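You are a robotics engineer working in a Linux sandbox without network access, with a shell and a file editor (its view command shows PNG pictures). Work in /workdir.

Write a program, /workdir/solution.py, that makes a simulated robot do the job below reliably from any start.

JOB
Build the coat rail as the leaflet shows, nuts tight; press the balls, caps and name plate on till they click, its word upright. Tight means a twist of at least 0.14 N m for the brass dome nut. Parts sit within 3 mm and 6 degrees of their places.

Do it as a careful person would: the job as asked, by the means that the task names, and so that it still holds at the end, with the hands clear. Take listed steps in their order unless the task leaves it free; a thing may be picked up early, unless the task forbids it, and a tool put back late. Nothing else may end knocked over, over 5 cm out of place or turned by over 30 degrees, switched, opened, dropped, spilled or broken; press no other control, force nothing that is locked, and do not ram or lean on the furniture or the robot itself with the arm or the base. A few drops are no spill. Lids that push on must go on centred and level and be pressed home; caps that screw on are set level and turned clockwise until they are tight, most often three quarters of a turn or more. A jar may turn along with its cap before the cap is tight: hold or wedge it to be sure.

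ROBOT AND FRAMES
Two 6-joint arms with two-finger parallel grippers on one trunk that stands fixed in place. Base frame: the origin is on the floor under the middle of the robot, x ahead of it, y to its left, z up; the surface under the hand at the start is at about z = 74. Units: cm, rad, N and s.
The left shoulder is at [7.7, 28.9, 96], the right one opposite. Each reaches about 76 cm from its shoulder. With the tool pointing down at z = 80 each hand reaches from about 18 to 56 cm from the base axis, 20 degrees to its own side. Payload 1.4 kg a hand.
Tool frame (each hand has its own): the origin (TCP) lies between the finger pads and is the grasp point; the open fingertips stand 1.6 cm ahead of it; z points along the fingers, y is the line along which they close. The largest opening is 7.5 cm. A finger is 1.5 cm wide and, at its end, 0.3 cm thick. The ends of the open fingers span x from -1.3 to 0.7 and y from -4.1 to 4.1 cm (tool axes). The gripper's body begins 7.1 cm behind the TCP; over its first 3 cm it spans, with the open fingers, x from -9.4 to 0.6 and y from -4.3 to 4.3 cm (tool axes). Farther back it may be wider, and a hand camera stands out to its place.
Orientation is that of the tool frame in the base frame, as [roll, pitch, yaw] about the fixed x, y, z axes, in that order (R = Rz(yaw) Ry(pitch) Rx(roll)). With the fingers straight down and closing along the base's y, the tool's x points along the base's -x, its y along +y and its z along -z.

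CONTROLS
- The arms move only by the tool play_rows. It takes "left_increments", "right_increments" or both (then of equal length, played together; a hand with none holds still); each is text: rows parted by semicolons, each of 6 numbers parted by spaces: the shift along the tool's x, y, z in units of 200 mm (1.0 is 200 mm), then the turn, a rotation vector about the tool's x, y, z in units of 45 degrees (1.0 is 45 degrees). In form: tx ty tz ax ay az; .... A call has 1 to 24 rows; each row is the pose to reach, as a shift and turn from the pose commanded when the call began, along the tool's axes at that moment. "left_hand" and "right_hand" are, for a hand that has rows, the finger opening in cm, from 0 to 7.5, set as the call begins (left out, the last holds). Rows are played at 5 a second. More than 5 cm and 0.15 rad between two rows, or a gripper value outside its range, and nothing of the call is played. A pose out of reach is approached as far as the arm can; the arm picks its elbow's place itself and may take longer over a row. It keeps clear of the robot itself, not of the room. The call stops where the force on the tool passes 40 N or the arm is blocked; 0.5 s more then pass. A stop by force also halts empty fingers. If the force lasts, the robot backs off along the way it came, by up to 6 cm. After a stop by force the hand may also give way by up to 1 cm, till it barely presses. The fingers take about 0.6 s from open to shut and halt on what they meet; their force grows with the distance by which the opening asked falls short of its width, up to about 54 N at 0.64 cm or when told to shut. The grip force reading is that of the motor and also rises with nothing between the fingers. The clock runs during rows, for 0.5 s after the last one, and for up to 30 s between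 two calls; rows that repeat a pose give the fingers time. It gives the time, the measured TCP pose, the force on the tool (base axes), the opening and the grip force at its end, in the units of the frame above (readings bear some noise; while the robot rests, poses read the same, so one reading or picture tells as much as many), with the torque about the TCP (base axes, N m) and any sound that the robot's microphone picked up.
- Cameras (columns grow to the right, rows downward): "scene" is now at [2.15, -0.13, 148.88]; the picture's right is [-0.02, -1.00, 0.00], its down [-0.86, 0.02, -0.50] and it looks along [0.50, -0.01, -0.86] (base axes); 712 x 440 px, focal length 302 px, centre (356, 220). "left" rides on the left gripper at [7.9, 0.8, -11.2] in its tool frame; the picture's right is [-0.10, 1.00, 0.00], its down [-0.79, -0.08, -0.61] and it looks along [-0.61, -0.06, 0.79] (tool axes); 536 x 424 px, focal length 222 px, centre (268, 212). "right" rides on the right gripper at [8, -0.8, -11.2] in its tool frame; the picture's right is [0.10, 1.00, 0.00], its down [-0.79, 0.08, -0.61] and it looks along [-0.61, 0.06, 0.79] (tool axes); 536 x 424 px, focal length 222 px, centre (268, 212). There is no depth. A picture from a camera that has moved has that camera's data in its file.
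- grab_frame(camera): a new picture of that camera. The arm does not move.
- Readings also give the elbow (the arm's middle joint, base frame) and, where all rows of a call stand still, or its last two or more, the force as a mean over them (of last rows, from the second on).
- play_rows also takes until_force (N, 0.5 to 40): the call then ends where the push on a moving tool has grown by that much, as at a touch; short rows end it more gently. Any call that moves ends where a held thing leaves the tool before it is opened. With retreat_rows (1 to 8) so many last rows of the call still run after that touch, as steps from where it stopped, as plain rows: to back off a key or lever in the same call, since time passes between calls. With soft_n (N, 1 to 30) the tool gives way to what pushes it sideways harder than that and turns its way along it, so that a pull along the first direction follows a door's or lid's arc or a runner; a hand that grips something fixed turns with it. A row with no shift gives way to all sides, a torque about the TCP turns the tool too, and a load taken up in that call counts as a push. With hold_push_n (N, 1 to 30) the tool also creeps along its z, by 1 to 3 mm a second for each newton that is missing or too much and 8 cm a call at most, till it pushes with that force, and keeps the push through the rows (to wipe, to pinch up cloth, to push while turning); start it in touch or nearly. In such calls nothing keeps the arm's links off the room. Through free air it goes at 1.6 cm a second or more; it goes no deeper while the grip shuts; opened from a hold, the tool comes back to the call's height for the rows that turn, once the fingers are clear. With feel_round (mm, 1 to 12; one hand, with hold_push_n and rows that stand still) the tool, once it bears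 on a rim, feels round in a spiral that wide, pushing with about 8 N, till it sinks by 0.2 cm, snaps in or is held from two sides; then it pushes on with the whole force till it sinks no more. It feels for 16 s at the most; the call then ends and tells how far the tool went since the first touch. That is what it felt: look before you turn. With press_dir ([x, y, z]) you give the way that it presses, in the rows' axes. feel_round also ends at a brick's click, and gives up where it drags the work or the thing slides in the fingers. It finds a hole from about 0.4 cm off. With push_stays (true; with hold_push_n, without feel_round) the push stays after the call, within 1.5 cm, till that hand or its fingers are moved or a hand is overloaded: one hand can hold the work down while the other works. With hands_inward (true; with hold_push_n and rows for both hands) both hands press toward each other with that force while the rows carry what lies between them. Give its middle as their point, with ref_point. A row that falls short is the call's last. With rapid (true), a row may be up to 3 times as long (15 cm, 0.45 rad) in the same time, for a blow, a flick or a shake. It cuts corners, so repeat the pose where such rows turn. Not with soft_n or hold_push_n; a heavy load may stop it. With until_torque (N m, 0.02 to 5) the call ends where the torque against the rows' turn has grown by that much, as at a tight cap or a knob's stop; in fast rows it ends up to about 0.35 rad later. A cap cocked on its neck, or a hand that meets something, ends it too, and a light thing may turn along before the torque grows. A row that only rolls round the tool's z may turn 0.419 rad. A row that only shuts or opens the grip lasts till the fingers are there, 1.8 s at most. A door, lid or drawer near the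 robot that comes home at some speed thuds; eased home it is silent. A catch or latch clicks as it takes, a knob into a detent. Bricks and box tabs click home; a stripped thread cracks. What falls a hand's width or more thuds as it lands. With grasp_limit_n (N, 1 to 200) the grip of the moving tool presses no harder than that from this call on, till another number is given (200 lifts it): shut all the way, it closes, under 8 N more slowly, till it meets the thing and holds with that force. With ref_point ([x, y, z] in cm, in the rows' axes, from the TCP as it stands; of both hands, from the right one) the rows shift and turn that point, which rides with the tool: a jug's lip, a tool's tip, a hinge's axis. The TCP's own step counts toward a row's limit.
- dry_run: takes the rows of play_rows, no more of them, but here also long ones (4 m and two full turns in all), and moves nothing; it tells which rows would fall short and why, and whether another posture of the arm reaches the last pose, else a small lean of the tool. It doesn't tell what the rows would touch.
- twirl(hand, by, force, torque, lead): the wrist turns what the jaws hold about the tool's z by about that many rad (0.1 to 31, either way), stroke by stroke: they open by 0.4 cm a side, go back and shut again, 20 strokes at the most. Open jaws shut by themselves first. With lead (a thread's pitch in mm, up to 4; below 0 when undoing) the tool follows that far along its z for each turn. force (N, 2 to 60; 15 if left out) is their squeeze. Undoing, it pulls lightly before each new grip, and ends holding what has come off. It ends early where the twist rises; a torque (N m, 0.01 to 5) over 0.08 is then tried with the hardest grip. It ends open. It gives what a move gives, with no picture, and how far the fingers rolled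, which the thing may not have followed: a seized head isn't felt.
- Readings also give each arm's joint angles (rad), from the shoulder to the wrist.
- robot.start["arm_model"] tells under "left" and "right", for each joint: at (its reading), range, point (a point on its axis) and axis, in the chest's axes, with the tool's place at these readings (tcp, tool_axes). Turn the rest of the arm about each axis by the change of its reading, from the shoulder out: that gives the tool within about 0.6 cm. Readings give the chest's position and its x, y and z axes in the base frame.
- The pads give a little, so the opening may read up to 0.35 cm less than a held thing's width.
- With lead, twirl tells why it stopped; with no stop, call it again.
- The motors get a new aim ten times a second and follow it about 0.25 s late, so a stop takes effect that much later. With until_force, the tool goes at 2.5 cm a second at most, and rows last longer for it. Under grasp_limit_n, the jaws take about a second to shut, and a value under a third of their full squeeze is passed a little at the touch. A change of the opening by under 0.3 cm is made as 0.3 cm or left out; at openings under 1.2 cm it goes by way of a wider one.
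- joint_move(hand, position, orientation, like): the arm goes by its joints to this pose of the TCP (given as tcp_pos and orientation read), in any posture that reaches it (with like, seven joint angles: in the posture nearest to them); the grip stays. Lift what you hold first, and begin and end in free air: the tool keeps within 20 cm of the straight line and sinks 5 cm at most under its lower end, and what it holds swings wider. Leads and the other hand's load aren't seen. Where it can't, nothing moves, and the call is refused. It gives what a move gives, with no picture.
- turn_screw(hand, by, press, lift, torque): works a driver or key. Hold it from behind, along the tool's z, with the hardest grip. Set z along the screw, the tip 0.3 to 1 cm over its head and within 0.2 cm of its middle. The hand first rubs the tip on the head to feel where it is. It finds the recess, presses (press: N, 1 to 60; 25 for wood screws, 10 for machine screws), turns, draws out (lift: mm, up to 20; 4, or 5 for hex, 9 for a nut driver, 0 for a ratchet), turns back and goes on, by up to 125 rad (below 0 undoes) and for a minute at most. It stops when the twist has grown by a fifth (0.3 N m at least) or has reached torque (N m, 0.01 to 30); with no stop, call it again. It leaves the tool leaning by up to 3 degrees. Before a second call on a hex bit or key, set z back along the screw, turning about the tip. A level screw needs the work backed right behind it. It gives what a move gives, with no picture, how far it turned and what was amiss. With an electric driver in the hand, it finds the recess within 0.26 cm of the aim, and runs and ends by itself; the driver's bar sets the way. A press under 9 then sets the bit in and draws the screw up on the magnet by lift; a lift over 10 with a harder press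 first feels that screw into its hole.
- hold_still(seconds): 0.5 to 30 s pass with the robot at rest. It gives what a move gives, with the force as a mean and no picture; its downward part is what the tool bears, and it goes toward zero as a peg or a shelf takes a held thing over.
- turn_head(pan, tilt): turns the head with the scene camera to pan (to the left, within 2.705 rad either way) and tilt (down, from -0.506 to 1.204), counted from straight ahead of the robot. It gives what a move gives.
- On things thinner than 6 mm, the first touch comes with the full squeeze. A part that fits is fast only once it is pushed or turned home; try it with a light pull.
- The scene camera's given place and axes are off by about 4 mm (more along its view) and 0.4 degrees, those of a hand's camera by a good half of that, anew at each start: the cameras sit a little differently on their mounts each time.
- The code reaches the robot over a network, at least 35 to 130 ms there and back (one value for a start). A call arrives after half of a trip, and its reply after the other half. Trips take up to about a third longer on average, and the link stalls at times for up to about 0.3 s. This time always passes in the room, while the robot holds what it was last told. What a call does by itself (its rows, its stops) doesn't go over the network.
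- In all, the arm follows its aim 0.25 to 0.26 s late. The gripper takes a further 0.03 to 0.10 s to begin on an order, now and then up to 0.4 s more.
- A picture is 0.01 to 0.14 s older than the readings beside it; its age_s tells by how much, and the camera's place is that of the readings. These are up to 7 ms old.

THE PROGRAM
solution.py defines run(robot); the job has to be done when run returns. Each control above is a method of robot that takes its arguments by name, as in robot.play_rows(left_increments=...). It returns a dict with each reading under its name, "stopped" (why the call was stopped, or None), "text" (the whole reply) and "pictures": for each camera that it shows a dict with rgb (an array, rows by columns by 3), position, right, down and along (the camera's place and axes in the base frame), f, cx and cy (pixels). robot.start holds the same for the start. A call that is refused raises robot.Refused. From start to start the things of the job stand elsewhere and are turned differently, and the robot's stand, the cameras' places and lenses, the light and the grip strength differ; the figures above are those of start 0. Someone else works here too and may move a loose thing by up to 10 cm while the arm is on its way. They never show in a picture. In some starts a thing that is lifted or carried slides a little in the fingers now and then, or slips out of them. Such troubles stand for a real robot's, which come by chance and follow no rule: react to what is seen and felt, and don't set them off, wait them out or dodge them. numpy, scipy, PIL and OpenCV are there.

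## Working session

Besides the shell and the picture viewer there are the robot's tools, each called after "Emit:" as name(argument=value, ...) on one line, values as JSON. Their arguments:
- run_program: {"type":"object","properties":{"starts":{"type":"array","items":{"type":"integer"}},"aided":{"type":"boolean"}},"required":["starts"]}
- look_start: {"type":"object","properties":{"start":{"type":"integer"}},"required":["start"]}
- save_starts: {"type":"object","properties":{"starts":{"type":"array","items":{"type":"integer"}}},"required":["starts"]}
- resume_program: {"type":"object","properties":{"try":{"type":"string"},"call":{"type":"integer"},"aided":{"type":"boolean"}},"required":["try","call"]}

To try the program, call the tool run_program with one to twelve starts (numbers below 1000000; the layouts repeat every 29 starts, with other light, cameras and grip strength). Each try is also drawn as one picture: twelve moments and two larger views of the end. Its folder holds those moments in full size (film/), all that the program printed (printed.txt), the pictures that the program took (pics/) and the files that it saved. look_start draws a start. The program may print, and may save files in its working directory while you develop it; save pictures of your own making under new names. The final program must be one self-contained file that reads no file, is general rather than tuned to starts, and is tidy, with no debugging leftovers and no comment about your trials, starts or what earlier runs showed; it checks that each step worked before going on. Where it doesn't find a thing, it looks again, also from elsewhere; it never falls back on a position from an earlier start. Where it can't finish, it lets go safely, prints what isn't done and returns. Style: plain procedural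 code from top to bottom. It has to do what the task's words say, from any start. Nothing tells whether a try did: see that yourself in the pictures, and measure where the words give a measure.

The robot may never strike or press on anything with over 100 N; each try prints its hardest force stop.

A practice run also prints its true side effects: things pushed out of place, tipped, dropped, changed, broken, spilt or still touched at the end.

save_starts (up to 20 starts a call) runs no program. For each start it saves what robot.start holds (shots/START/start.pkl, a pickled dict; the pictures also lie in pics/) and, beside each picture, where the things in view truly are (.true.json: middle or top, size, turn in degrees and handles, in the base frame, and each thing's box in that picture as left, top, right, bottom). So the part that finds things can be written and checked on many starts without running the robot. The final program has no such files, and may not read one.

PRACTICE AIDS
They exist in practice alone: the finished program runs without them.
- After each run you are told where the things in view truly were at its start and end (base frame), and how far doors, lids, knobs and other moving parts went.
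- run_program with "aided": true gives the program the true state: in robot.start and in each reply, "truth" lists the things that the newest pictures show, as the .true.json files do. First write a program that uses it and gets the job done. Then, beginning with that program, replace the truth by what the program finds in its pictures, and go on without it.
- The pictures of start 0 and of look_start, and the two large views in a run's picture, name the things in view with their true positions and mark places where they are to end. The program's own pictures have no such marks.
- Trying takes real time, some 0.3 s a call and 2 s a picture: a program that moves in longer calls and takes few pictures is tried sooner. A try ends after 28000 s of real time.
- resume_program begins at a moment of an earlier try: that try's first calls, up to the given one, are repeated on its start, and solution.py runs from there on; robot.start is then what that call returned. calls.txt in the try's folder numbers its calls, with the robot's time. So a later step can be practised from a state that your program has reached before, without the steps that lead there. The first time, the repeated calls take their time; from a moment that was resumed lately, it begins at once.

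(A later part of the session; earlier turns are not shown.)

```bash
cd /workdir/dev; cat m2_vision.py m3_calib.py m4_colour.py m5_fit.py
```

```text
# ---------------------------------------------------------------- pictures

GRIPPER_OUTLINE = np.array([[90, 424], [78, 285], [190, 166], [350, 166], [480, 295], [460, 424]])


def head_pose(view, error):
    return pose(view.given[:3, 3] + error[:3], turn(error[3:]) @ view.given[:3, :3])


def grab(camera):
    """A new picture with its camera's true pose."""
    picture = W.robot.grab_frame(camera=camera)["pictures"][camera]
    view = SimpleNamespace(camera=camera, rgb=picture["rgb"], f=picture["f"], swivel=0.0,
                           centre=np.array([picture["cx"], picture["cy"]]) - 0.5)
    if camera == "scene":
        axes = Rotation.from_matrix(np.c_[picture["right"], picture["down"], picture["along"]])
        view.given = pose(picture["position"], axes.as_matrix())
        view.pose = head_pose(view, W.head_error)
        view.arms = [[arm_base(hand), W.reply[hand + "_elbow"], *apply(tool(hand), [-HAND - WRIST * UP, -HAND / 3])]
                     for hand in SIDE]
    else:
        view.q, view.gap = motors(camera), gap(camera)
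        view.tool = true_pose(camera, view.q)
        view.pose = view.tool @ mount(camera)
    return view


def project(view, points):
    """Pixel places of points; those behind the camera land far outside."""
    local = (np.asarray(points, float) - view.pose[:3, 3]) @ view.pose[:3, :3]
    depth = local[..., 2:]
    return np.where(depth > 1, local[..., :2] / np.maximum(depth, 1) * view.f + view.centre, -999.0)


def rays(view, pixels):
    flat = (np.asarray(pixels, float) - view.centre) / view.f
    return unit(flat @ view.pose[:3, :2].T + view.pose[:3, 2])


def at_height(view, pixels, z):
    """Where the rays of these pixels meet a level plane."""
    ray, origin = rays(view, pixels), view.pose[:3, 3]
    return origin + ray * ((z - origin[2]) / np.minimum(ray[..., 2], -1e-3))[..., None]


def sample(image, pixels, method=cv2.INTER_LINEAR):
    """The image's values at these pixel places, 0 outside it."""
    pixels = np.asarray(pixels, np.float32)
    if not pixels.size:
        return np.zeros(pixels.shape[:-1] + image.shape[2:], image.dtype)
    values = cv2.remap(image, pixels.reshape(-1, pixels.shape[-2], 2), None, method)
    return values.reshape(pixels.shape[:-1] + image.shape[2:])


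def level_grid(frame, half_x, half_y, step):
    """Points of a frame's xy plane, with x along the rows and y along the columns."""
    x, y = np.meshgrid(np.arange(-half_x, half_x + step / 2, step),
                       np.arange(-half_y, half_y + step / 2, step), indexing="ij")
    return frame[:3, 3] + x[..., None] * frame[:3, 0] + y[..., None] * frame[:3, 1]


def unhidden(view):
    """Mask of the pixels that the hand's own gripper cannot cover."""
    mask = np.ones(view.rgb.shape[:2], np.uint8)
    if view.camera != "scene":
        cv2.fillPoly(mask, [GRIPPER_OUTLINE], 0)
    return mask


# ------------------------------------------------------------- calibration

# How large an arm's errors may be.
ARM_SPREAD = [0.006] * 3 + [0.06] * 3 + [0.22] * 3 + [0.003] * 3 + [0.45, 0.25, 0.25, 0.005, 0.005]
SHARED = 2 * len(ARM_SPREAD)


def table_features(view, sift):
    """Features of a picture, found where it is redrawn as if seen from above."""
    origin = view.pose[:3, 3]
    if view.camera == "scene":
        grid = level_grid(pose([W.rail[0, 3] - 4, W.rail[1, 3] - 10, TABLE + 1]), 22, 44, 0.1)
    else:
        ahead = unit(view.pose[:3, 2] * [1, 1, 0])
        grid = level_grid(pose(np.r_[origin[:2] + 8 * ahead[:2], TABLE + 1]), 26, 26, 0.1)
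    pixels = project(view, grid)
    flat = sample(cv2.cvtColor(view.rgb, cv2.COLOR_RGB2GRAY), pixels, cv2.INTER_CUBIC)
    steep = np.linalg.norm((grid - origin)[..., :2], axis=-1) < 1.9 * (origin[2] - TABLE)
    mask = cv2.erode(sample(unhidden(view), pixels, cv2.INTER_NEAREST) * steep, np.ones((9, 9), np.uint8))
    found = {k.pt: k for k in sift.detect(flat, mask) if 2.2 < k.size < 20}
    found = sorted(found.values(), key=lambda k: -k.response)[:600]
    if len(found) < 10:
        return None
    for k in found:
        k.angle = 0
    found, marks = sift.compute(flat, found)
    places = grid[0, 0] + np.array([(k.pt[1], k.pt[0], 0) for k in found]) * 0.1
    return SimpleNamespace(places=places, flat=(project(view, places) - view.centre) / view.f,
                           marks=np.sqrt(marks / (marks.sum(1, keepdims=True) + 1)))


def feature_tracks(features):
    """Groups of (picture, feature) that show one and the same spot."""
    parent = {}

    def root(key):
        while parent.setdefault(key, key) != key:
            key = parent[key]
        return key

    for i, a in enumerate(features):
        for j, b in enumerate(features[:i]):
            if a is None or b is None:
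                continue
            likeness = a.marks @ b.marks.T
            for axis in (0, 1):
                likeness *= np.abs(a.places[:, None, axis] - b.places[:, axis]) < 5
            mine, theirs = np.arange(len(likeness)), likeness.argmax(1)
            best = likeness[mine, theirs]
            good = (likeness.argmax(0)[theirs] == mine) & (best > 0.9)
            likeness[mine, theirs] = 0
            good &= 1 - best < 0.6 * (1 - likeness.max(1))
            if good.sum() < 12:
                continue
            mine, theirs = mine[good], theirs[good]
            _, fits = cv2.findEssentialMat(a.flat[mine], b.flat[theirs], np.eye(3), cv2.USAC_FAST, 0.99, 0.004, 200)
            if fits is not None and fits.sum() >= 10:
                for m, t in zip(mine[fits[:, 0] > 0], theirs[fits[:, 0] > 0]):
                    parent[root((i, m))] = root((j, t))
    groups = {}
    for key in list(parent):
        groups.setdefault(root(key), []).append(key)
    return [g for g in groups.values() if 3 <= len(g) == len({i for i, _ in g})]


def camera_poses(views, x):
    """The cameras' poses for the unknowns x: both arms' errors, then six for each picture."""
    own = x[SHARED:].reshape(-1, 6)
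    poses = np.zeros((len(views), 4, 4))
    for hand, errors in zip(SIDE, x[:SHARED].reshape(2, -1)):
        mine = [i for i, v in enumerate(views) if v.camera == hand]
        q = np.array([views[i].q for i in mine]) + own[mine]
        poses[mine] = true_pose(hand, q, errors) @ mount(hand, errors)
    poses[0] = head_pose(views[0], own[0])
    return poses


def pose_slopes(views, x):
    """How every camera shifts and turns with each unknown."""
    poses, n = camera_poses(views, x), len(views)
    slopes = np.zeros((n, 6, len(x)))
    for j in range(SHARED + 6):
        which = np.full(n, j) if j < SHARED else np.arange(j, len(x), 6)
        nudged = x.copy()
        nudged[which] += 1e-5
        moved = camera_poses(views, nudged)
        spin = turn_of(moved[:, :3, :3] @ np.swapaxes(poses[:, :3, :3], 1, 2))
        slopes[np.arange(n), :, which] = np.c_[moved[:, :3, 3] - poses[:, :3, 3], spin] / 1e-5
    return poses, slopes.reshape(6 * n, -1)


def adjust_bundle(views):
    """Finds the errors of the arms and the head from pictures of the table.

    The first picture is the head's.  Returns whether both hands' pictures agree well."""
    sift = cv2.SIFT_create(contrastThreshold=0.008, edgeThreshold=8)
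    features = [table_features(view, sift) for view in views]
    tracks = feature_tracks(features)
    if len(tracks) < 60:
        return False
    shot = np.array([i for track in tracks for i, _ in track])
    spot = np.array([k for k, track in enumerate(tracks) for _ in track])
    seen = np.array([features[i].flat[m] for track in tracks for i, m in track])
    points = np.array([np.mean([features[i].places[m] for i, m in track], 0) for track in tracks])
    focal = np.array([v.f for v in views])[shot, None]
    n = 6 * len(views)
    play_in_gears = np.array([0.002, 0.0005, 0.0005, 0.0008, 0.0008, 0.0008])
    x = np.r_[W.errors["left"], W.errors["right"], W.head_error, np.zeros(n - 6)]
    rows = np.repeat(np.arange(2 * len(shot)), 9)
    columns = np.repeat(np.c_[shot[:, None] * 6 + np.arange(6), n + spot[:, None] * 3 + np.arange(3)], 2, 0)
    for step in range(24):
        poses, slopes = pose_slopes(views, x)
        reach = points[spot] - poses[shot, :3, 3]
        local = np.einsum("nji,nj->ni", poses[shot, :3, :3], reach)
        flat = local[:, :2] / local[:, 2:]
        miss = (flat - seen) * focal
        size = np.linalg.norm(miss, axis=1)
        weight = (1 + (size / max(0.4, 20 * 0.6 ** step)) ** 2) ** -0.5 / 0.3
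        by_point = np.concatenate([np.broadcast_to(np.eye(2), (len(shot), 2, 2)), -flat[..., None]], 2)
        by_point = (by_point * (focal / local[:, 2:])[..., None]) @ np.swapaxes(poses[shot, :3, :3], 1, 2)
        blocks = np.concatenate([-by_point, np.cross(by_point, reach[:, None]), by_point], 2)
        jacobian = sparse.csr_matrix(((blocks * weight[:, None, None]).ravel(), (rows, columns.ravel())))
        # Spots on bare surfaces are held to their known heights, the others only loosely.
        if step % 8 == 0:
            views[0].pose = poses[0]
            heights = bare_height(views[0], points)
        bare = np.isfinite(heights)
        off = (points[:, 2:] - np.where(bare, heights, TABLE + 1)[:, None]) * UP
        hold = np.full(points.shape, 1e-2)
        hold[:, 2] = np.where(bare, 1 / (0.08 ** 2 + 2 * off[:, 2] ** 2), 0.05)
        normal = (jacobian.T @ jacobian + sparse.diags(np.r_[np.zeros(n), hold.ravel()])).tocsr()
        pull = jacobian.T @ (miss * weight[:, None]).ravel() + np.r_[np.zeros(n), (hold * off).ravel()]
        cross, inner = normal[:n, n:], normal[n:, n:].tobsr((3, 3))
        inner.data = np.linalg.inv(inner.data)
        reduced = (normal[:n, :n] - cross @ inner @ cross.T).toarray()
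        # A picture that disagrees with its readings is tied to them less.
        odd = np.linalg.norm(x[SHARED + 6:].reshape(-1, 6) / play_in_gears, axis=1) * (step > 7)
        own_spread = np.outer(np.maximum(odd / 2.5, 1), play_in_gears)
        stiffness = np.r_[ARM_SPREAD * 2, [0.4] * 3, [0.007] * 3, own_spread.ravel()] ** -2.0
        change = -np.linalg.solve(slopes.T @ reduced @ slopes + np.diag(stiffness),
                                  slopes.T @ (pull[:n] - cross @ (inner @ pull[n:])) + stiffness * x)
        x = x + change
        points = points - (inner @ (pull[n:] + cross.T @ (slopes @ change))).reshape(-1, 3)
    W.errors = dict(zip(SIDE, x[:SHARED].reshape(2, -1)))
    W.head_error = x[SHARED:SHARED + 6]
    for view, t in zip(views, camera_poses(views, x)):
        view.pose = t
    counts = np.bincount(shot[size < 1], minlength=len(views))
    note("bundle", len(tracks), [(int((heights == h).sum()), np.median(off[heights == h, 2]).round(2)) for h in np.unique(heights[bare])], counts, np.median(size), W.errors, W.head_error); D.x = x
    return all(sum(c >= 15 for v, c in zip(views, counts) if v.camera == hand) >= 9 for hand in SIDE)


# ----------------------------------------------------------------- colours

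PLATES = ("red", "yellow", "green", "blue")


def ramp(x, low, high):
    return np.clip((x - low) / (high - low), 0, 1)


def table_colour(view):
    """The picture's colour of the grey table top."""
    centre = [48, 10, TABLE] if view.camera == "scene" else view.pose[:3, 3] * [1, 1, 0] + [5, 0, TABLE]
    pixels = project(view, level_grid(pose(centre), 20, 45, 0.7))
    seen = sample(unhidden(view), pixels, cv2.INTER_NEAREST) > 0
    rgb = sample(view.rgb, pixels)[seen].astype(float)
    top = rgb.max(1)
    return np.median(rgb[(top - rgb.min(1) < 0.22 * top) & (top > 65) & (top < 175)], 0)


def balanced(view):
    """The picture with white as neutral and the table's brightness as 1."""
    return (view.rgb / (table_colour(view) * [1.075, 1.03, 1])).astype(np.float32)


def likeness(kind, rgb):
    """How well balanced colours suit a material, from 0 to 1."""
    hue, strength, value = np.moveaxis(cv2.cvtColor(rgb.reshape(1, -1, 3), cv2.COLOR_RGB2HSV).reshape(rgb.shape), -1, 0)
    if kind == "table":
        return ramp(strength, 0.2, 0.14) * ramp(np.abs(value - 1), 0.35, 0.25) * ramp(rgb[..., 2] - rgb[..., 0], 0, 0.03)
    if kind in ("ball", "name"):
        return ramp(strength, 0.2, 0.1) * ramp(value, 1.15, 1.4)
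    if kind == "china":
        warm = ramp(rgb[..., 0] - rgb[..., 2], -0.01, 0.04) * ramp(value, 0.55, 0.8)
        return ramp(strength, 0.3, 0.2) * np.maximum(warm, ramp(value, 1.15, 1.4))
    if kind == "steel":
        return ramp(strength, 0.3, 0.18) * ramp(value, 0.3, 0.5)
    if kind == "hook":
        return ramp(value, 0.7, 0.35) * ramp(strength * value, 0.2, 0.12)
    middle, width, least = {"wood": (31, 6, 0.12), "nut": (44, 10, 0.2), "cap": (18, 9, 0.3), "red": (0, 12, 0.25),
                            "yellow": (44, 8, 0.25), "green": (126, 40, 0.2), "blue": (217, 25, 0.3)}[kind]
    return ramp(np.abs((hue - middle + 180) % 360 - 180), width + 1.5, width - 1.5) * ramp(strength, least, least + 0.1)


# -------------------------------------------------------- fitting outlines

def contour(view, shape, t, spacing=2.0):
    """Spots on a shape's outline: its own points there, their pixels and the outward normals.

    Corners with a fourth number 0 mark an edge that does not show."""
    points, normals, edges = [shape[0][:0]], [np.zeros((0, 2))], []
    for piece in shape:
        pixels = project(view, apply(t, piece[:, :3]))
        if pixels.min() < -300 or pixels.max() > 1000:
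            continue
        order = cv2.convexHull(pixels.astype(np.float32), returnPoints=False)[:, 0]
        order = np.r_[order, order[0]]
        sides = np.diff(pixels[order], axis=0)
        ends = np.r_[0, np.cumsum(np.hypot(*sides.T) + 1e-9)]
        at = np.arange(0.5, ends[-1] / spacing) * spacing
        k = np.searchsorted(ends, at) - 1
        share = ((at - ends[k]) / (ends[k + 1] - ends[k]))[:, None]
        outward = unit(sides @ [[0, -1], [1, 0]])
        points.append(piece[order[k]] * (1 - share) + piece[order[k + 1]] * share)
        normals.append(outward[k])
        edges.append((outward, (outward * pixels[order[:-1]]).sum(1)))
    points, normals = np.concatenate(points), np.concatenate(normals)
    pixels = project(view, apply(t, points[:, :3]))
    keep = sample(view.free, pixels, cv2.INTER_NEAREST) > 0
    if points.shape[1] == 4:
        points, keep = points[:, :3], keep & (points[:, 3] > 0.15)
    for outward, limit in edges if len(edges) > 1 else []:
        keep &= ((pixels + 0.7 * normals) @ outward.T - limit).max(1) > 0
    return points[keep], pixels[keep], normals[keep]


def paint(view, shape, t, margin=0):
    """Mask of the pixels that a shape covers."""
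    mask = np.zeros(view.rgb.shape[:2], np.uint8)
    for piece in shape:
        pixels = project(view, apply(t, piece))
        if pixels.min() > -900:
            cv2.fillConvexPoly(mask, cv2.convexHull(np.round(pixels).astype(np.int32)), 1)
    return cv2.dilate(mask, np.ones((2 * margin + 1,) * 2, np.uint8))


def prepare(view):
    """Adds the balanced colours, and the mask of what the robot leaves free."""
    view.colours = balanced(view)
    view.free = np.pad(np.ones(np.subtract(view.rgb.shape[:2], 6), np.uint8), 3)
    if view.camera != "scene":
        view.free &= 1 - paint(view, finger_shape(view.gap), view.tool, 3)
    else:
        cube = slab(4.5, 4.5, -4.5, 4.5, 4)
        links = [np.r_[cube + a, cube + b] for joints in view.arms for a, b in zip(joints, joints[1:])]
        view.free &= 1 - paint(view, links, np.eye(4))
    return view


def edge_scores(view, material, pixels, normals, reach):
    """How much each offset along the normals looks like the material's border, from 0 to 1."""
    n = int(2 * reach)
    colours = sample(view.colours, pixels[:, None] + np.arange(-n - 6, n + 7)[:, None] / 2 * normals[:, None])
    tones = colours @ np.array([[0.3, 1.2, -1.5], [0.4, 0, 3], [0.3, -1.2, -1.5]], np.float32)
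    step = np.linalg.norm(tones[:, 8:-4] - tones[:, 4:-8], axis=-1)
    step = (step / (0.1 + cv2.dilate(step, np.ones((1, 9))))) ** 2
    like = cv2.blur(likeness(material, colours), (3, 1))
    inside, outside = like[:, 2:-10], like[:, 10:-2]
    return np.arange(-n, n + 1) / 2, step * np.clip(0.25 + 0.75 * inside - 0.5 * outside, 0, 1).astype(np.float32)


def fit(views, models, t, spread, reaches=(6, 3, 2.5), axes=np.eye(3), slack=0.002):
    """Moves a pose till its models' outlines lie on the pictures' edges.

    models lists (material, shape); spread is how far the pose may be off along
    and about the axes.  The first joint's backlash lets each picture be off by
    the angle slack; the angle found is noted as its swivel.  Returns the pose and
    how well it fits in each picture."""
    middle = apply(t, np.concatenate([piece[:, :3] for _, shape in models for piece in shape]).mean(0))
    stiffness = np.r_[spread, np.full(len(views), slack + 1e-6)] ** -2.0
    x = np.zeros(len(stiffness))

    def moved(swivel=0.0, pivot=np.zeros(3)):
        own = pose(middle + axes @ x[:3], turn(axes @ x[3:6])) @ shifted(t, -middle)
        return pose(pivot, rot(2, -swivel)) @ shifted(own, -pivot)

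    for reach in reaches:
        slopes, scores, owners = [], [], []
        for i, view in enumerate(views):
            pivot = arm_base(view.camera) if view.camera in SIDE else np.zeros(3)
            now = moved(x[6 + i], pivot)
            for material, shape in models:
                points, pixels, normals = contour(view, shape, now)
                if len(points):
                    points = apply(now, points)
                    depth = (points - view.pose[:3, 3]) @ view.pose[:3, 2]
                    slope = np.c_[normals * view.f, -((pixels - view.centre) * normals).sum(1)]
                    slope = slope @ view.pose[:3, :3].T / depth[:, None]
                    swivel = np.outer(np.cross(slope, points - pivot)[:, 2], np.eye(len(views))[i])
                    slopes.append(np.c_[slope @ axes, np.cross(points - middle, slope) @ axes, swivel])
                    offsets, score = edge_scores(view, material, pixels, normals, reach)
                    scores.append(score)
                    owners += [i] * len(score)
        if not slopes:
            return t, np.zeros(len(views))
        slopes, scores, change = np.concatenate(slopes), np.concatenate(scores), 0 * x
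        for blur in np.geomspace(reach / 2, max(reach / 6, 0.7), 10):
            weights = scores * np.exp(-0.5 * ((offsets - (slopes @ change)[:, None]) / blur) ** 2) / blur
            change = np.linalg.solve(slopes.T * weights.sum(1) @ slopes + np.diag(stiffness),
                                     slopes.T @ (weights @ offsets) - stiffness * x)
        x = x + change
    for view, swivel in zip(views, x[6:]):
        view.swivel = swivel
    found = sample(scores, np.c_[2 * (slopes @ change - offsets[0]), np.arange(len(scores))])
    return moved(), np.bincount(owners, found, len(views)) / (np.bincount(owners, minlength=len(views)) + 5)
```

```bash
cd /workdir/dev; cat m6_scene.py m7_space.py
```

```text
# ---------------------------------------------------- the table's fixtures

def box_kernel(half, yaw, step, rim=1.0):
    """Weights that give the mean over a turned rectangle, less that over a rim round it."""
    n = int((np.hypot(*half) + 1.5 * rim) / step)
    out = (np.abs(np.moveaxis(np.mgrid[-n:n + 1, -n:n + 1], 0, -1) * step @ rot(2, yaw)[:2, :2]) - half).max(-1)
    inside = ramp(out, step / 2, -step / 2)
    around = ramp(out, rim + step / 2, rim - step / 2) - inside
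    return (inside / inside.sum() - 0.6 * around / around.sum()).astype(np.float32)


def find_rectangle(image, grid, half, yaws):
    """The pose of the rectangle that an image on a level grid shows best."""
    best = (0.4, None)
    for yaw in np.radians(yaws):
        scores = cv2.filter2D(image.astype(np.float32), -1, box_kernel(half, yaw, grid[1, 0, 0] - grid[0, 0, 0]))
        if scores.max() > best[0]:
            best = scores.max(), pose(grid.reshape(-1, 3)[scores.argmax()], rot(2, yaw))
    if best[1] is None:
        raise Trouble("the rail, the rack or the peg board is not to be seen")
    return best[1]


def within(points, frame, half):
    """Whether points lie over a rectangle."""
    return (np.abs(apply(inverse(frame), points)[..., :2]) < half).all(-1)


def on_table(points, margin=0.0):
    return within(points, W.table, np.subtract(TOP, margin))


def find_table(view):
    """The table top's frame, from its front and right edges."""
    table = likeness("table", view.colours)

    def border(grid):
        share = sample(table, project(view, grid)).mean(1)
        rise = share[5:] - share[:-5]
        return rise.max(), grid[rise.argmax() + 2].mean(0)

    yaws = rot(2, np.radians(np.arange(-12, 12.1, 0.5)))
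    fronts = [border(level_grid(pose([26, 10, TABLE], axes), 14, 55, 0.4)) for axes in yaws]
    best = np.argmax([rise for rise, _ in fronts])
    front = pose(fronts[best][1], yaws[best])
    corner = border(level_grid(front @ pose([58, -72, 0], rot(2, np.pi / 2)), 22, 20, 0.4))[1]
    return front @ pose([TOP[0], apply(inverse(front), corner)[1] + TOP[1], 0])


def find_leaflet(view):
    """The frame of the leaflet's lower edge."""
    paper = cv2.blur(likeness("name", view.colours) * np.minimum(view.colours[..., 1], 2), (3, 3))
    places = level_grid(shifted(W.rail @ pose([24, 0, 0]), (TABLE - RAIL_TOP) * UP), 14, 20, 1.0).reshape(-1, 3)
    share = np.linspace(0.03, 0.97, 25)[:, None, None]
    border = (SHEET * share + np.roll(SHEET, 1, 0) * (1 - share)).reshape(-1, 3) - SHEET.mean(0)
    best = (-1, None)
    for axes in rot(2, np.radians(np.arange(-35, 36, 2))):
        inner, outer = (sample(paper, project(view, places[:, None] + (border * k + SHEET.mean(0)) @ axes.T))
                        for k in (0.955, 1.045))
        scores = (inner - outer).mean(1)
        if scores.max() > best[0]:
            best = scores.max(), pose(places[scores.argmax()], axes)
    return fit([view], [("name", [SHEET])], best[1], [1, 1, 0.1, 0.003, 0.02, 0.05], slack=0)[0]


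def read_leaflet(view):
    """The plates' colours in the order in which step 2 sets them on the rail, from the left."""
    across, up = np.meshgrid(np.linspace(0.35, 0.65, 90), np.linspace(0.67, 0.79, 30))
    points = SHEET[0] + across[..., None] * (SHEET[1] - SHEET[0]) + up[..., None] * (SHEET[3] - SHEET[0])
    colours = sample(view.colours, project(view, apply(W.leaflet, points)))
    place = {}
    for colour in PLATES:
        like = cv2.GaussianBlur(likeness(colour, colours) * np.ptp(colours, axis=2), (0, 0), 2)
        if like.max() < 0.1:
            raise Trouble("the leaflet cannot be read")
        place[colour] = like.max(0).argmax()
    return sorted(place, key=place.get)


def find_fixtures(view):
    W.table = find_table(view)
    grid = level_grid(pose([50, 15, 75.2]), 38, 70, 0.4)
    colours = sample(view.colours, project(view, grid))
    wood = likeness("wood", colours) * on_table(grid, 1)
    W.rail = find_rectangle(wood, grid, JIG, np.arange(-20, 21, 1.5))
    wood *= ~within(grid, W.rail, np.add(JIG, 0.6))
    W.board = find_rectangle(wood, grid, BOARD, np.arange(-90, 90, 3))
    plates = np.max([likeness(colour, colours) for colour in PLATES], 0)
    wood = np.maximum(wood, plates) * ~within(grid, W.board, np.add(BOARD, 0.6)) * (grid[..., 0] < W.rail[0, 3])
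    W.rack = find_rectangle(wood * on_table(grid, 1), grid, RACK, np.arange(-30, 31, 1.5))
    for name, half, top, low in (("rail", JIG, RAIL_TOP, 74.6), ("board", BOARD, 74.9, 74.9), ("rack", RACK, 74.6, 74.6)):
        t = shifted(getattr(W, name), (top - 75.2) * UP)
        model = [("wood", [slab(*half, TABLE - top, low - top)])]
        setattr(W, name, fit([view], model, t, [0.5, 0.5, 1e-3, 1e-4, 1e-4, 0.03], (3, 2), slack=0)[0])
    W.leaflet = find_leaflet(view)


def bare_height(view, points):
    """The height of the table, rail or peg board about these points, if the head sees nothing else there."""
    heights = np.full(len(points), np.nan)
    for material, top, where in (("table", TABLE, on_table(points, 1)), ("wood", 74.9, within(points, W.board, (10, 7.5))),
                                 ("wood", RAIL_TOP, within(points, W.rail, (4.2, 20.3)))):
        bare = cv2.erode((likeness(material, cv2.blur(view.colours, (3, 3))) > 0.5).astype(np.uint8), np.ones((7, 7)))
        heights[where & (sample(bare, project(view, points), cv2.INTER_NEAREST) > 0)] = top
    return heights


# ------------------------------------------------------------- loose parts

def material(part):
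    return part.colour or part.kind


def floor_under(kind, point):
    """The height of what a part at this place most likely rests on."""
    for frame, half, top in ((W.rail, (5, 21), RAIL_TOP), (W.rail, JIG, 74.6),
                             (W.board, BOARD, 75.7 if kind == "cap" else 74.9),
                             (W.rack, RACK, 75.5 if kind == "plate" else 74.6)):
        if within(point, frame, half):
            return top
    return TABLE


def resting(kind, axes, place):
    """The pose of a part that is turned so, with its middle over a place and its lowest point at that height."""
    lowest = (np.concatenate(SHAPES[kind]) @ axes[..., 2, :, None]).min((-2, -1))
    return pose(place - axes @ MIDDLE[kind] * [1, 1, 0] - lowest[..., None] * UP, axes)


def match(sights, kind, t, span, rise=0.0):
    """The score and pose, shifted by up to span and rise, whose outline best parts a material from the rest.

    sights lists pictures, each with its map of that material."""
    middle = apply(t, MIDDLE[kind])
    scales = [view.f / max((middle - view.pose[:3, 3]) @ view.pose[:3, 2], 1) for view, _ in sights]
    step = max(0.12 if span < 1.5 and not rise else 0.25, 0.6 / max(scales))
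    places = level_grid(pose(middle), span, span, step).reshape(-1, 1, 3)
    places = (places + np.arange(-rise, rise + step / 2, step)[:, None] * UP).reshape(-1, 3)
    scores = np.zeros(len(places))
    for (view, like), scale in zip(sights, scales):
        _, pixels, normals = contour(view, SHAPES[kind], t, max(0.35 * scale, 1.5))
        if len(pixels) >= 8:
            pixels = pixels + (project(view, places) - project(view, middle))[:, None]
            depth = max(0.25 * scale, 1.1) * normals
            scores += (sample(like, pixels - depth) - 0.8 * sample(like, pixels + depth)).mean(1) / len(sights)
    return scores.max(), shifted(t, places[scores.argmax()] - middle)


def search(sights, kind, pixel, span):
    """The score and pose of the resting part that best suits pictures, near a pixel of the first."""
    best, view = (0, None), sights[0][0]
    floor = floor_under(kind, at_height(view, pixel, TABLE + 1.5))
    yaws = np.radians([0] if kind in ROUND else np.arange(0, 360 if kind == "hook" else 180, 12))
    for rest in RESTS[kind][:3 if kind == "hook" else 1]:
        if best[0] < 0.7:
            rise = apply(resting(kind, rest, np.zeros(3)), MIDDLE[kind])[2]
            place = at_height(view, pixel, floor + rise) - rise * UP
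            for yaw in yaws:
                score, t = match(sights, kind, resting(kind, rot(2, yaw) @ rest, place), span)
                best = (score, t) if score > best[0] else best
    return best


def likeness_map(view, name):
    """Where a picture shows a material, leaving out the leaflet and what is off the table, far off or fitted."""
    like = likeness(name, view.colours)
    if name in ("ball", "name"):
        shade = cv2.blur(cv2.erode(view.colours[..., 1], np.ones((3, 3))), (31, 31))
        like *= ramp(view.colours[..., 1] / (shade + 1e-3), 1.05, 1.25)
    if name == "name":
        size = int(0.9 * view.f / (view.pose[2, 3] - TABLE)) | 1
        like = cv2.morphologyEx(like, cv2.MORPH_CLOSE, cv2.getStructuringElement(cv2.MORPH_ELLIPSE, (size, size)))
    ground = at_height(view, np.dstack(np.indices(like.shape)[::-1]), TABLE)
    like *= view.free * on_table(ground, 0.7) * (1 - paint(view, [SHEET], W.leaflet, 2))
    like *= np.hypot(ground[..., 0] - 6, np.abs(ground[..., 1]) - 30) < 88
    for part in W.fitted:
        if material(part) == name or (name, material(part)) in (("nut", "yellow"), ("cap", "red"), ("ball", "name")):
            like *= 1 - paint(view, SHAPES[part.kind], part.pose, 2)
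    return like.astype(np.float32)


def find_all(view, kind, colour, taken):
    """The parts of a kind that a picture shows, the surest first; taken masks what other parts explain."""
    like = likeness_map(view, colour or kind) * (1 - taken)
    scale = view.f / (view.pose[2, 3] - TABLE) * 0.8
    seeds, parts = cv2.GaussianBlur(like, (0, 0), scale * (0.5 if kind in ROUND else 1.1)), []
    for _ in range(14):
        pixel = np.array(np.unravel_index(seeds.argmax(), seeds.shape)[::-1])
        if seeds.max() < (0.2 if kind == "hook" else 0.35):
            break
        score, t = search([(view, like)], kind, pixel, 1.0 if kind in ROUND else 3.0)
        cv2.circle(seeds, pixel, int(scale * (1.3 if kind in ROUND else 2.5)), 0, -1)
        if score > 0.35:
            if not any(one.kind == kind and np.linalg.norm((one.pose - t)[:2, 3]) < 1.5 for one in W.mirages):
                parts.append(SimpleNamespace(kind=kind, colour=colour, pose=t, score=score))
            free = 1 - paint(view, SHAPES[kind], t)
            like, seeds = like * free, seeds * cv2.erode(free, np.ones((3, 3)))
    return sorted(parts, key=lambda part: -part.score)


COUNTS = {"plate": 1, "name": 1, "hook": 4, "ball": 4, "nut": 4, "cap": 2}


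def find_parts(view):
    """The loose parts that a picture shows."""
    parts, taken = [], np.zeros(view.free.shape, np.uint8)
    for kind, count in COUNTS.items():
        for colour in PLATES if kind == "plate" else [None]:
            missing = count - sum(material(part) == (colour or kind) for part in W.fitted)
            found = find_all(view, kind, colour, taken)[:missing] if missing else []
            parts += found
            for part in found:
                if material(part) in ("yellow", "name"):
                    taken |= paint(view, SHAPES[kind], part.pose, 1)
    return parts


# ------------------------------------------------- keeping clear of things

def boxes_of(shape, t, rounded=0.0):
    """Boxes round a shape's pieces: frame, half sizes and the radius of the edges."""
    halves = [np.ptp(piece, axis=0) / 2 for piece in shape]
    return [(t @ pose(piece.min(0) + half), half, rounded * half.min()) for piece, half in zip(shape, halves)]


def part_boxes(parts, *but):
    return [box for part in parts if not any(part is one for one in but)
            for box in boxes_of(SHAPES[part.kind], part.pose, 0.8)]


def fixed_boxes():
    boxes = [box for name, shape in FIXTURES.items() for box in boxes_of(shape, getattr(W, name))]
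    boxes += boxes_of([slab(1.5, 21.5, 0, 30.5, at=(0.7, 0, 0))], W.leaflet @ pose(axes=rot(1, np.pi / 6)))
    return boxes + boxes_of(BODY, np.eye(4)) + part_boxes(W.fitted)


def obstacles(*but):
    return fixed_boxes() + part_boxes(W.parts, *but)


def hand_balls(opening):
    """Spheres (x, y, z, radius) that fill the fingers, the gripper's body, the wrist and the camera."""
    balls = []
    for z in (1.5, 1.1, 0.6, 0, -0.8, -1.7, -2.8, -4, -5.3):
        least, thick = (np.interp(-z, -FINGER[:, 0], FINGER[:, k]) for k in (1, 2))
        n = int((FINGER_EDGE - least - thick) / max(thick, 0.6)) + 2
        balls += [(x, side * (opening + thick) / 2, z, thick / 2) for side in (1, -1)
                  for x in np.linspace(least + thick / 2, FINGER_EDGE - thick / 2, n)]
    balls += [(x, y, -7.6, 1.6) for x in (-7.9, -5.5, -3.1, -0.8) for y in (-2.9, -1, 1, 2.9)]
    balls += [(-4.4, 0, z, 3.6) for z in (-11, -15, -19, -23)] + [(x, 0, -11.7, 1.1) for x in (0, 2, 4, 6)]
    return np.array(balls + [(8.4, 0, -11.6, 2.0)])


def part_balls(kind, t):
    """Spheres along a part's surface."""
    points = np.concatenate(SHAPES[kind])
    points = points[np.unique(np.round(points / 0.8), axis=0, return_index=True)[1]]
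    if kind in ("plate", "name"):
        points = np.concatenate([MIDDLE[kind] + (points - MIDDLE[kind]) * [a, b, 1] for a in (1, 0.4) for b in (1, 0.4)])
    return np.c_[apply(t, points), np.zeros(len(points))]


def clearance(t, balls, boxes, most=2.0):
    """How far spheres that ride on poses stay from the boxes, up to a most."""
    points = apply(t, balls[:, :3]).reshape(-1, 3)
    radii = np.tile(balls[:, 3], len(points) // len(balls))
    least = np.full(len(points), most)
    order = np.argsort(points[:, 2] - radii)
    points, radii = points[order], radii[order]
    low, high = points.min(0) - radii.max(), points.max(0) + radii.max()
    for frame, half, radius in boxes:
        middle, reach = frame[:3, 3], np.abs(frame[:3, :3]) @ half + most
        if (middle + reach > low).all() and (middle - reach < high).all():
            n = np.searchsorted(points[:, 2] - radii, middle[2] + reach[2])
            near = np.flatnonzero((np.abs(points[:n, 0] - middle[0]) < reach[0] + radii[:n])
                                  & (np.abs(points[:n, 1] - middle[1]) < reach[1] + radii[:n]))
            out = np.abs((points[near] - middle) @ frame[:3, :3]) - half + radius
            far = np.linalg.norm(np.maximum(out, 0), axis=1) + np.minimum(out.max(1), 0) - radius - radii[near]
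            least[order[near]] = np.minimum(least[order[near]], far)
    return least.reshape(t.shape[:-2] + (-1,)).min(-1)


def carried_balls(hand, opening=None):
    """The spheres of a hand and of what it holds."""
    balls = hand_balls(gap(hand) if opening is None else opening)
    if W.held and W.held.hand == hand:
        balls = np.r_[balls, part_balls(W.held.kind, W.held.in_hand)]
    return balls


# --------------------------------------------------------------- travelling

def other(hand):
    return "right" if hand == "left" else "left"


def reach_room(hand, t):
    """How far the joints are from their ends at these poses; below 0 is out of reach or near the other hand."""
    apart = np.linalg.norm((t - parking(other(hand)))[..., :2, 3], axis=-1)
    return np.where(apart > 20, joint_room(motors_for(hand, t)), -1)


def in_reach(hand, t, room=0.05):
    return reach_room(hand, t) > room


def joint_path(hand, corners, step, spin):
    """True poses along straight ways in the joints, spaced evenly in time."""
    fine = np.concatenate([np.linspace(a, b, 30, endpoint=False) for a, b in zip(corners, corners[1:])] + [corners[-1:]])
    shifts, turns = steps_between(true_pose(hand, fine))
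    time = np.r_[0, np.cumsum(np.maximum(shifts / step, turns / spin) + 1e-9)]
    paces = np.arange(int(time[-1]) + 3)
    paces = np.minimum(np.minimum(0.5 + 0.5 * paces, 0.2 + 0.35 * paces[::-1]), 1)
    at = np.cumsum(paces) / paces.sum() * time[-1]
    return true_pose(hand, np.stack([np.interp(at, time, joint) for joint in fine.T], 1))


def raised(hand, t, by):
    """Joint angles with the tool that much higher, and drawn in or out as far as the reach requires."""
    outward = unit((t[:3, 3] - arm_base(hand)) * [1, 1, 0])
    q = motors_for(hand, shifted(t, by * UP + np.outer([0, -0.25, 0.25, -0.5, 0.5, -1, 1, -1.5], by * outward)))
    return q[np.argmax(joint_room(q) > 0)] if (joint_room(q) > 0).any() else motors_for(hand, t)


def route(hand, target, balls, boxes):
    """The joint corners of the lowest way that keeps clear of the boxes, and by how much it does."""
    start, best = aimed(hand), (-np.inf, None)
    ends = np.minimum(clearance(np.array([start, target]), balls, boxes) - 0.25, 1.3)
    heights = np.array([start[2, 3], target[2, 3]])
    for level in [0, *(heights.min() + np.array([1.5, 3, 5, 7, 9, 12, 16, 20, 25]))]:
        rises = np.maximum(level - heights, 0)
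        corners = np.array([motors_for(hand, start), raised(hand, start, rises[0]),
                            raised(hand, target, rises[1]), motors_for(hand, target)])
        path = joint_path(hand, corners, 0.8, 0.06)
        away = [np.linalg.norm(path[:, :3, 3] - end[:3, 3], axis=1) for end in (start, target)]
        needed = np.minimum(np.minimum(ends[0] + 0.1 * away[0], ends[1] + 0.1 * away[1]), 1.3)
        spare = (clearance(path, balls, boxes) - needed).min()
        if spare > best[0] + 0.05:
            best = spare, corners
        if spare > 0:
            break
    return best[1], best[0]


def travel(hand, target, opening=None):
    """Takes a hand to a pose over and round whatever is in the way."""
    if not in_reach(hand, target, 0):
        raise Trouble("a place is out of reach")
    if W.working != hand:
        park()
        W.working = hand
    corners, spare = route(hand, target, carried_balls(hand, opening), obstacles())
    if spare < -1.2:
        raise Trouble("there is no clear way")
    path = joint_path(hand, corners, 3.0 if W.held else 4.5, 0.14)
    if not play(hand, np.r_[path, path[-1:]], opening):
        raise Trouble("the arm was stopped on its way")


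def park():
    if W.working:
        travel(W.working, parking(W.working))
    W.working = None


def aimed_at(hand, point, rolls, near, far):
    """Random tool poses with these rolls, whose camera has a point in its free field at such a distance."""
    n, outward = len(rolls), np.arctan2(*(point - arm_base(hand))[1::-1])
    axes = pointing(outward, W.rng.uniform(-0.5, 1.1, n), W.rng.uniform(-0.5, 0.5, n)) @ rot(2, rolls)
    camera = pose(axes=axes) @ mount(hand)
    ray = unit(camera[:, :3, :3] @ W.rng.uniform([-0.5, -0.62, 1], [0.5, -0.42, 1], (n, 3))[..., None] @ [1])
    t = pose(point - ray * W.rng.uniform(near, far, (n, 1)) - camera[:, :3, 3], axes)
    return t[in_reach(hand, t, 0.08) & (np.abs(motors_for(hand, t)[:, 4]) < 0.45) & (ray[:, 2] < -0.3)]


def viewpoints(hand, point, count, opening=None):
    """Tool poses from which a hand's camera has close, free and well spread views of a point."""
    t = aimed_at(hand, point, W.rng.uniform(-1.7, 1.7, 2000), 14, 28)[:500]
    boxes = obstacles()
    t = t[clearance(t, carried_balls(hand, opening), boxes) > 1.5] if len(t) else t
    if not len(t):
        raise Trouble("a place cannot be looked at")
    eyes = (t @ mount(hand))[:, :3, 3] - point
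    sights = pose(point + unit(eyes)[:, None] * np.arange(2, 12, 0.7)[:, None])
    hidden = clearance(sights, np.zeros((1, 4)), boxes).min(1) < 0.4
    cost = np.linalg.norm(eyes, axis=1) / 7 + 3 * hidden + 3 * ramp(unit(eyes)[:, 2], 0.55, 0.2)
    q, last, chosen = motors_for(hand, t), motors(hand), []
    for _ in range(count):
        apart = np.arccos(np.clip(unit(eyes) @ unit(eyes[chosen]).T, -1, 1)).min(1, initial=0.9)
        chosen.append(np.argmin(cost + 0.3 * np.abs(q - last).max(1) - 4 * apart))
        last = q[chosen[-1]]
    return t[chosen]


def look_round(hand, point, count, opening=None):
    views = []
    for t in viewpoints(hand, point, count, opening):
        travel(hand, t, opening)
        views.append(prepare(grab(hand)))
    return views


def look_from_head():
    park()
    return prepare(grab("scene"))


def calibration_tour(hand, rng):
    """Poses of all kinds from which a hand's camera sees the fixtures."""
    spots = [apply(W.rail, [-2, y * SIDE[hand], 0]) for y in (15, 5, -5)]
    spots += [W.rack[:3, 3], apply(W.rack, [0, 9, 0])] if hand == "left" else [W.board[:3, 3]] * 2
    boxes, poses, n = obstacles(), [], 500
    for k, roll in enumerate(np.linspace(-1.7, 1.7, 16)):
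        spot = spots[3 * k % 5]
        outward = np.arctan2(*(spot - arm_base(hand))[1::-1])
        axes = pointing(outward, rng.uniform(-0.3, 0.8, n), rng.uniform(-0.35, 0.35, n)) @ rot(2, roll)
        camera = pose(axes=axes) @ MOUNT[hand]
        ray = unit(camera[:, :3, 2] - 0.5 * camera[:, :3, 1])
        t = pose(spot + rng.normal(size=(n, 3)) * [2, 2, 0] - ray * rng.uniform(19, 28, (n, 1)) - camera[:, :3, 3], axes)
        t = t[in_reach(hand, t, 0.1) & (t[:, 2, 3] > 84) & (ray[:, 2] < -0.7)][:40]
        poses += list(t[clearance(t, hand_balls(7.5) + [0, 0, 0, 2.5], boxes) > 1.9][:1]) if len(t) else []
    return poses


def calibrate():
    """Finds the fixtures and the parts, and the errors of the arms and the head."""
    for hand in SIDE:
        play(hand, joint_path(hand, np.array([motors(hand), motors_for(hand, parking(hand))]), 4.5, 0.14))
    W.reply = W.robot.turn_head(pan=0.25, tilt=1.0)
    W.reply = W.robot.hold_still(seconds=0.5)
    views = [look_from_head()]
    find_fixtures(views[0])
    W.parts = find_parts(views[0])
    rng = np.random.default_rng(0)
    for _ in range(3):
        for hand in SIDE:
            for t in calibration_tour(hand, rng):
                travel(hand, t)
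                views.append(grab(hand))
        if adjust_bundle(views):
            find_fixtures(views[0])
            W.parts = find_parts(views[0])
            near = [prepare(view) for view in views[1::2]]
            t, quality = fit(near, landmarks(0, 30), W.rail, [0.5, 0.5, 0.15, 1e-3, 1e-3, 0.02], (10, 6, 4, 2.5), slack=5e-4)
            note("rail", (inverse(W.rail) @ t)[:3, 3], yaw_of(t) - yaw_of(W.rail), quality)
            W.rail = t
            return
    raise Trouble("the arms could not be calibrated")
```

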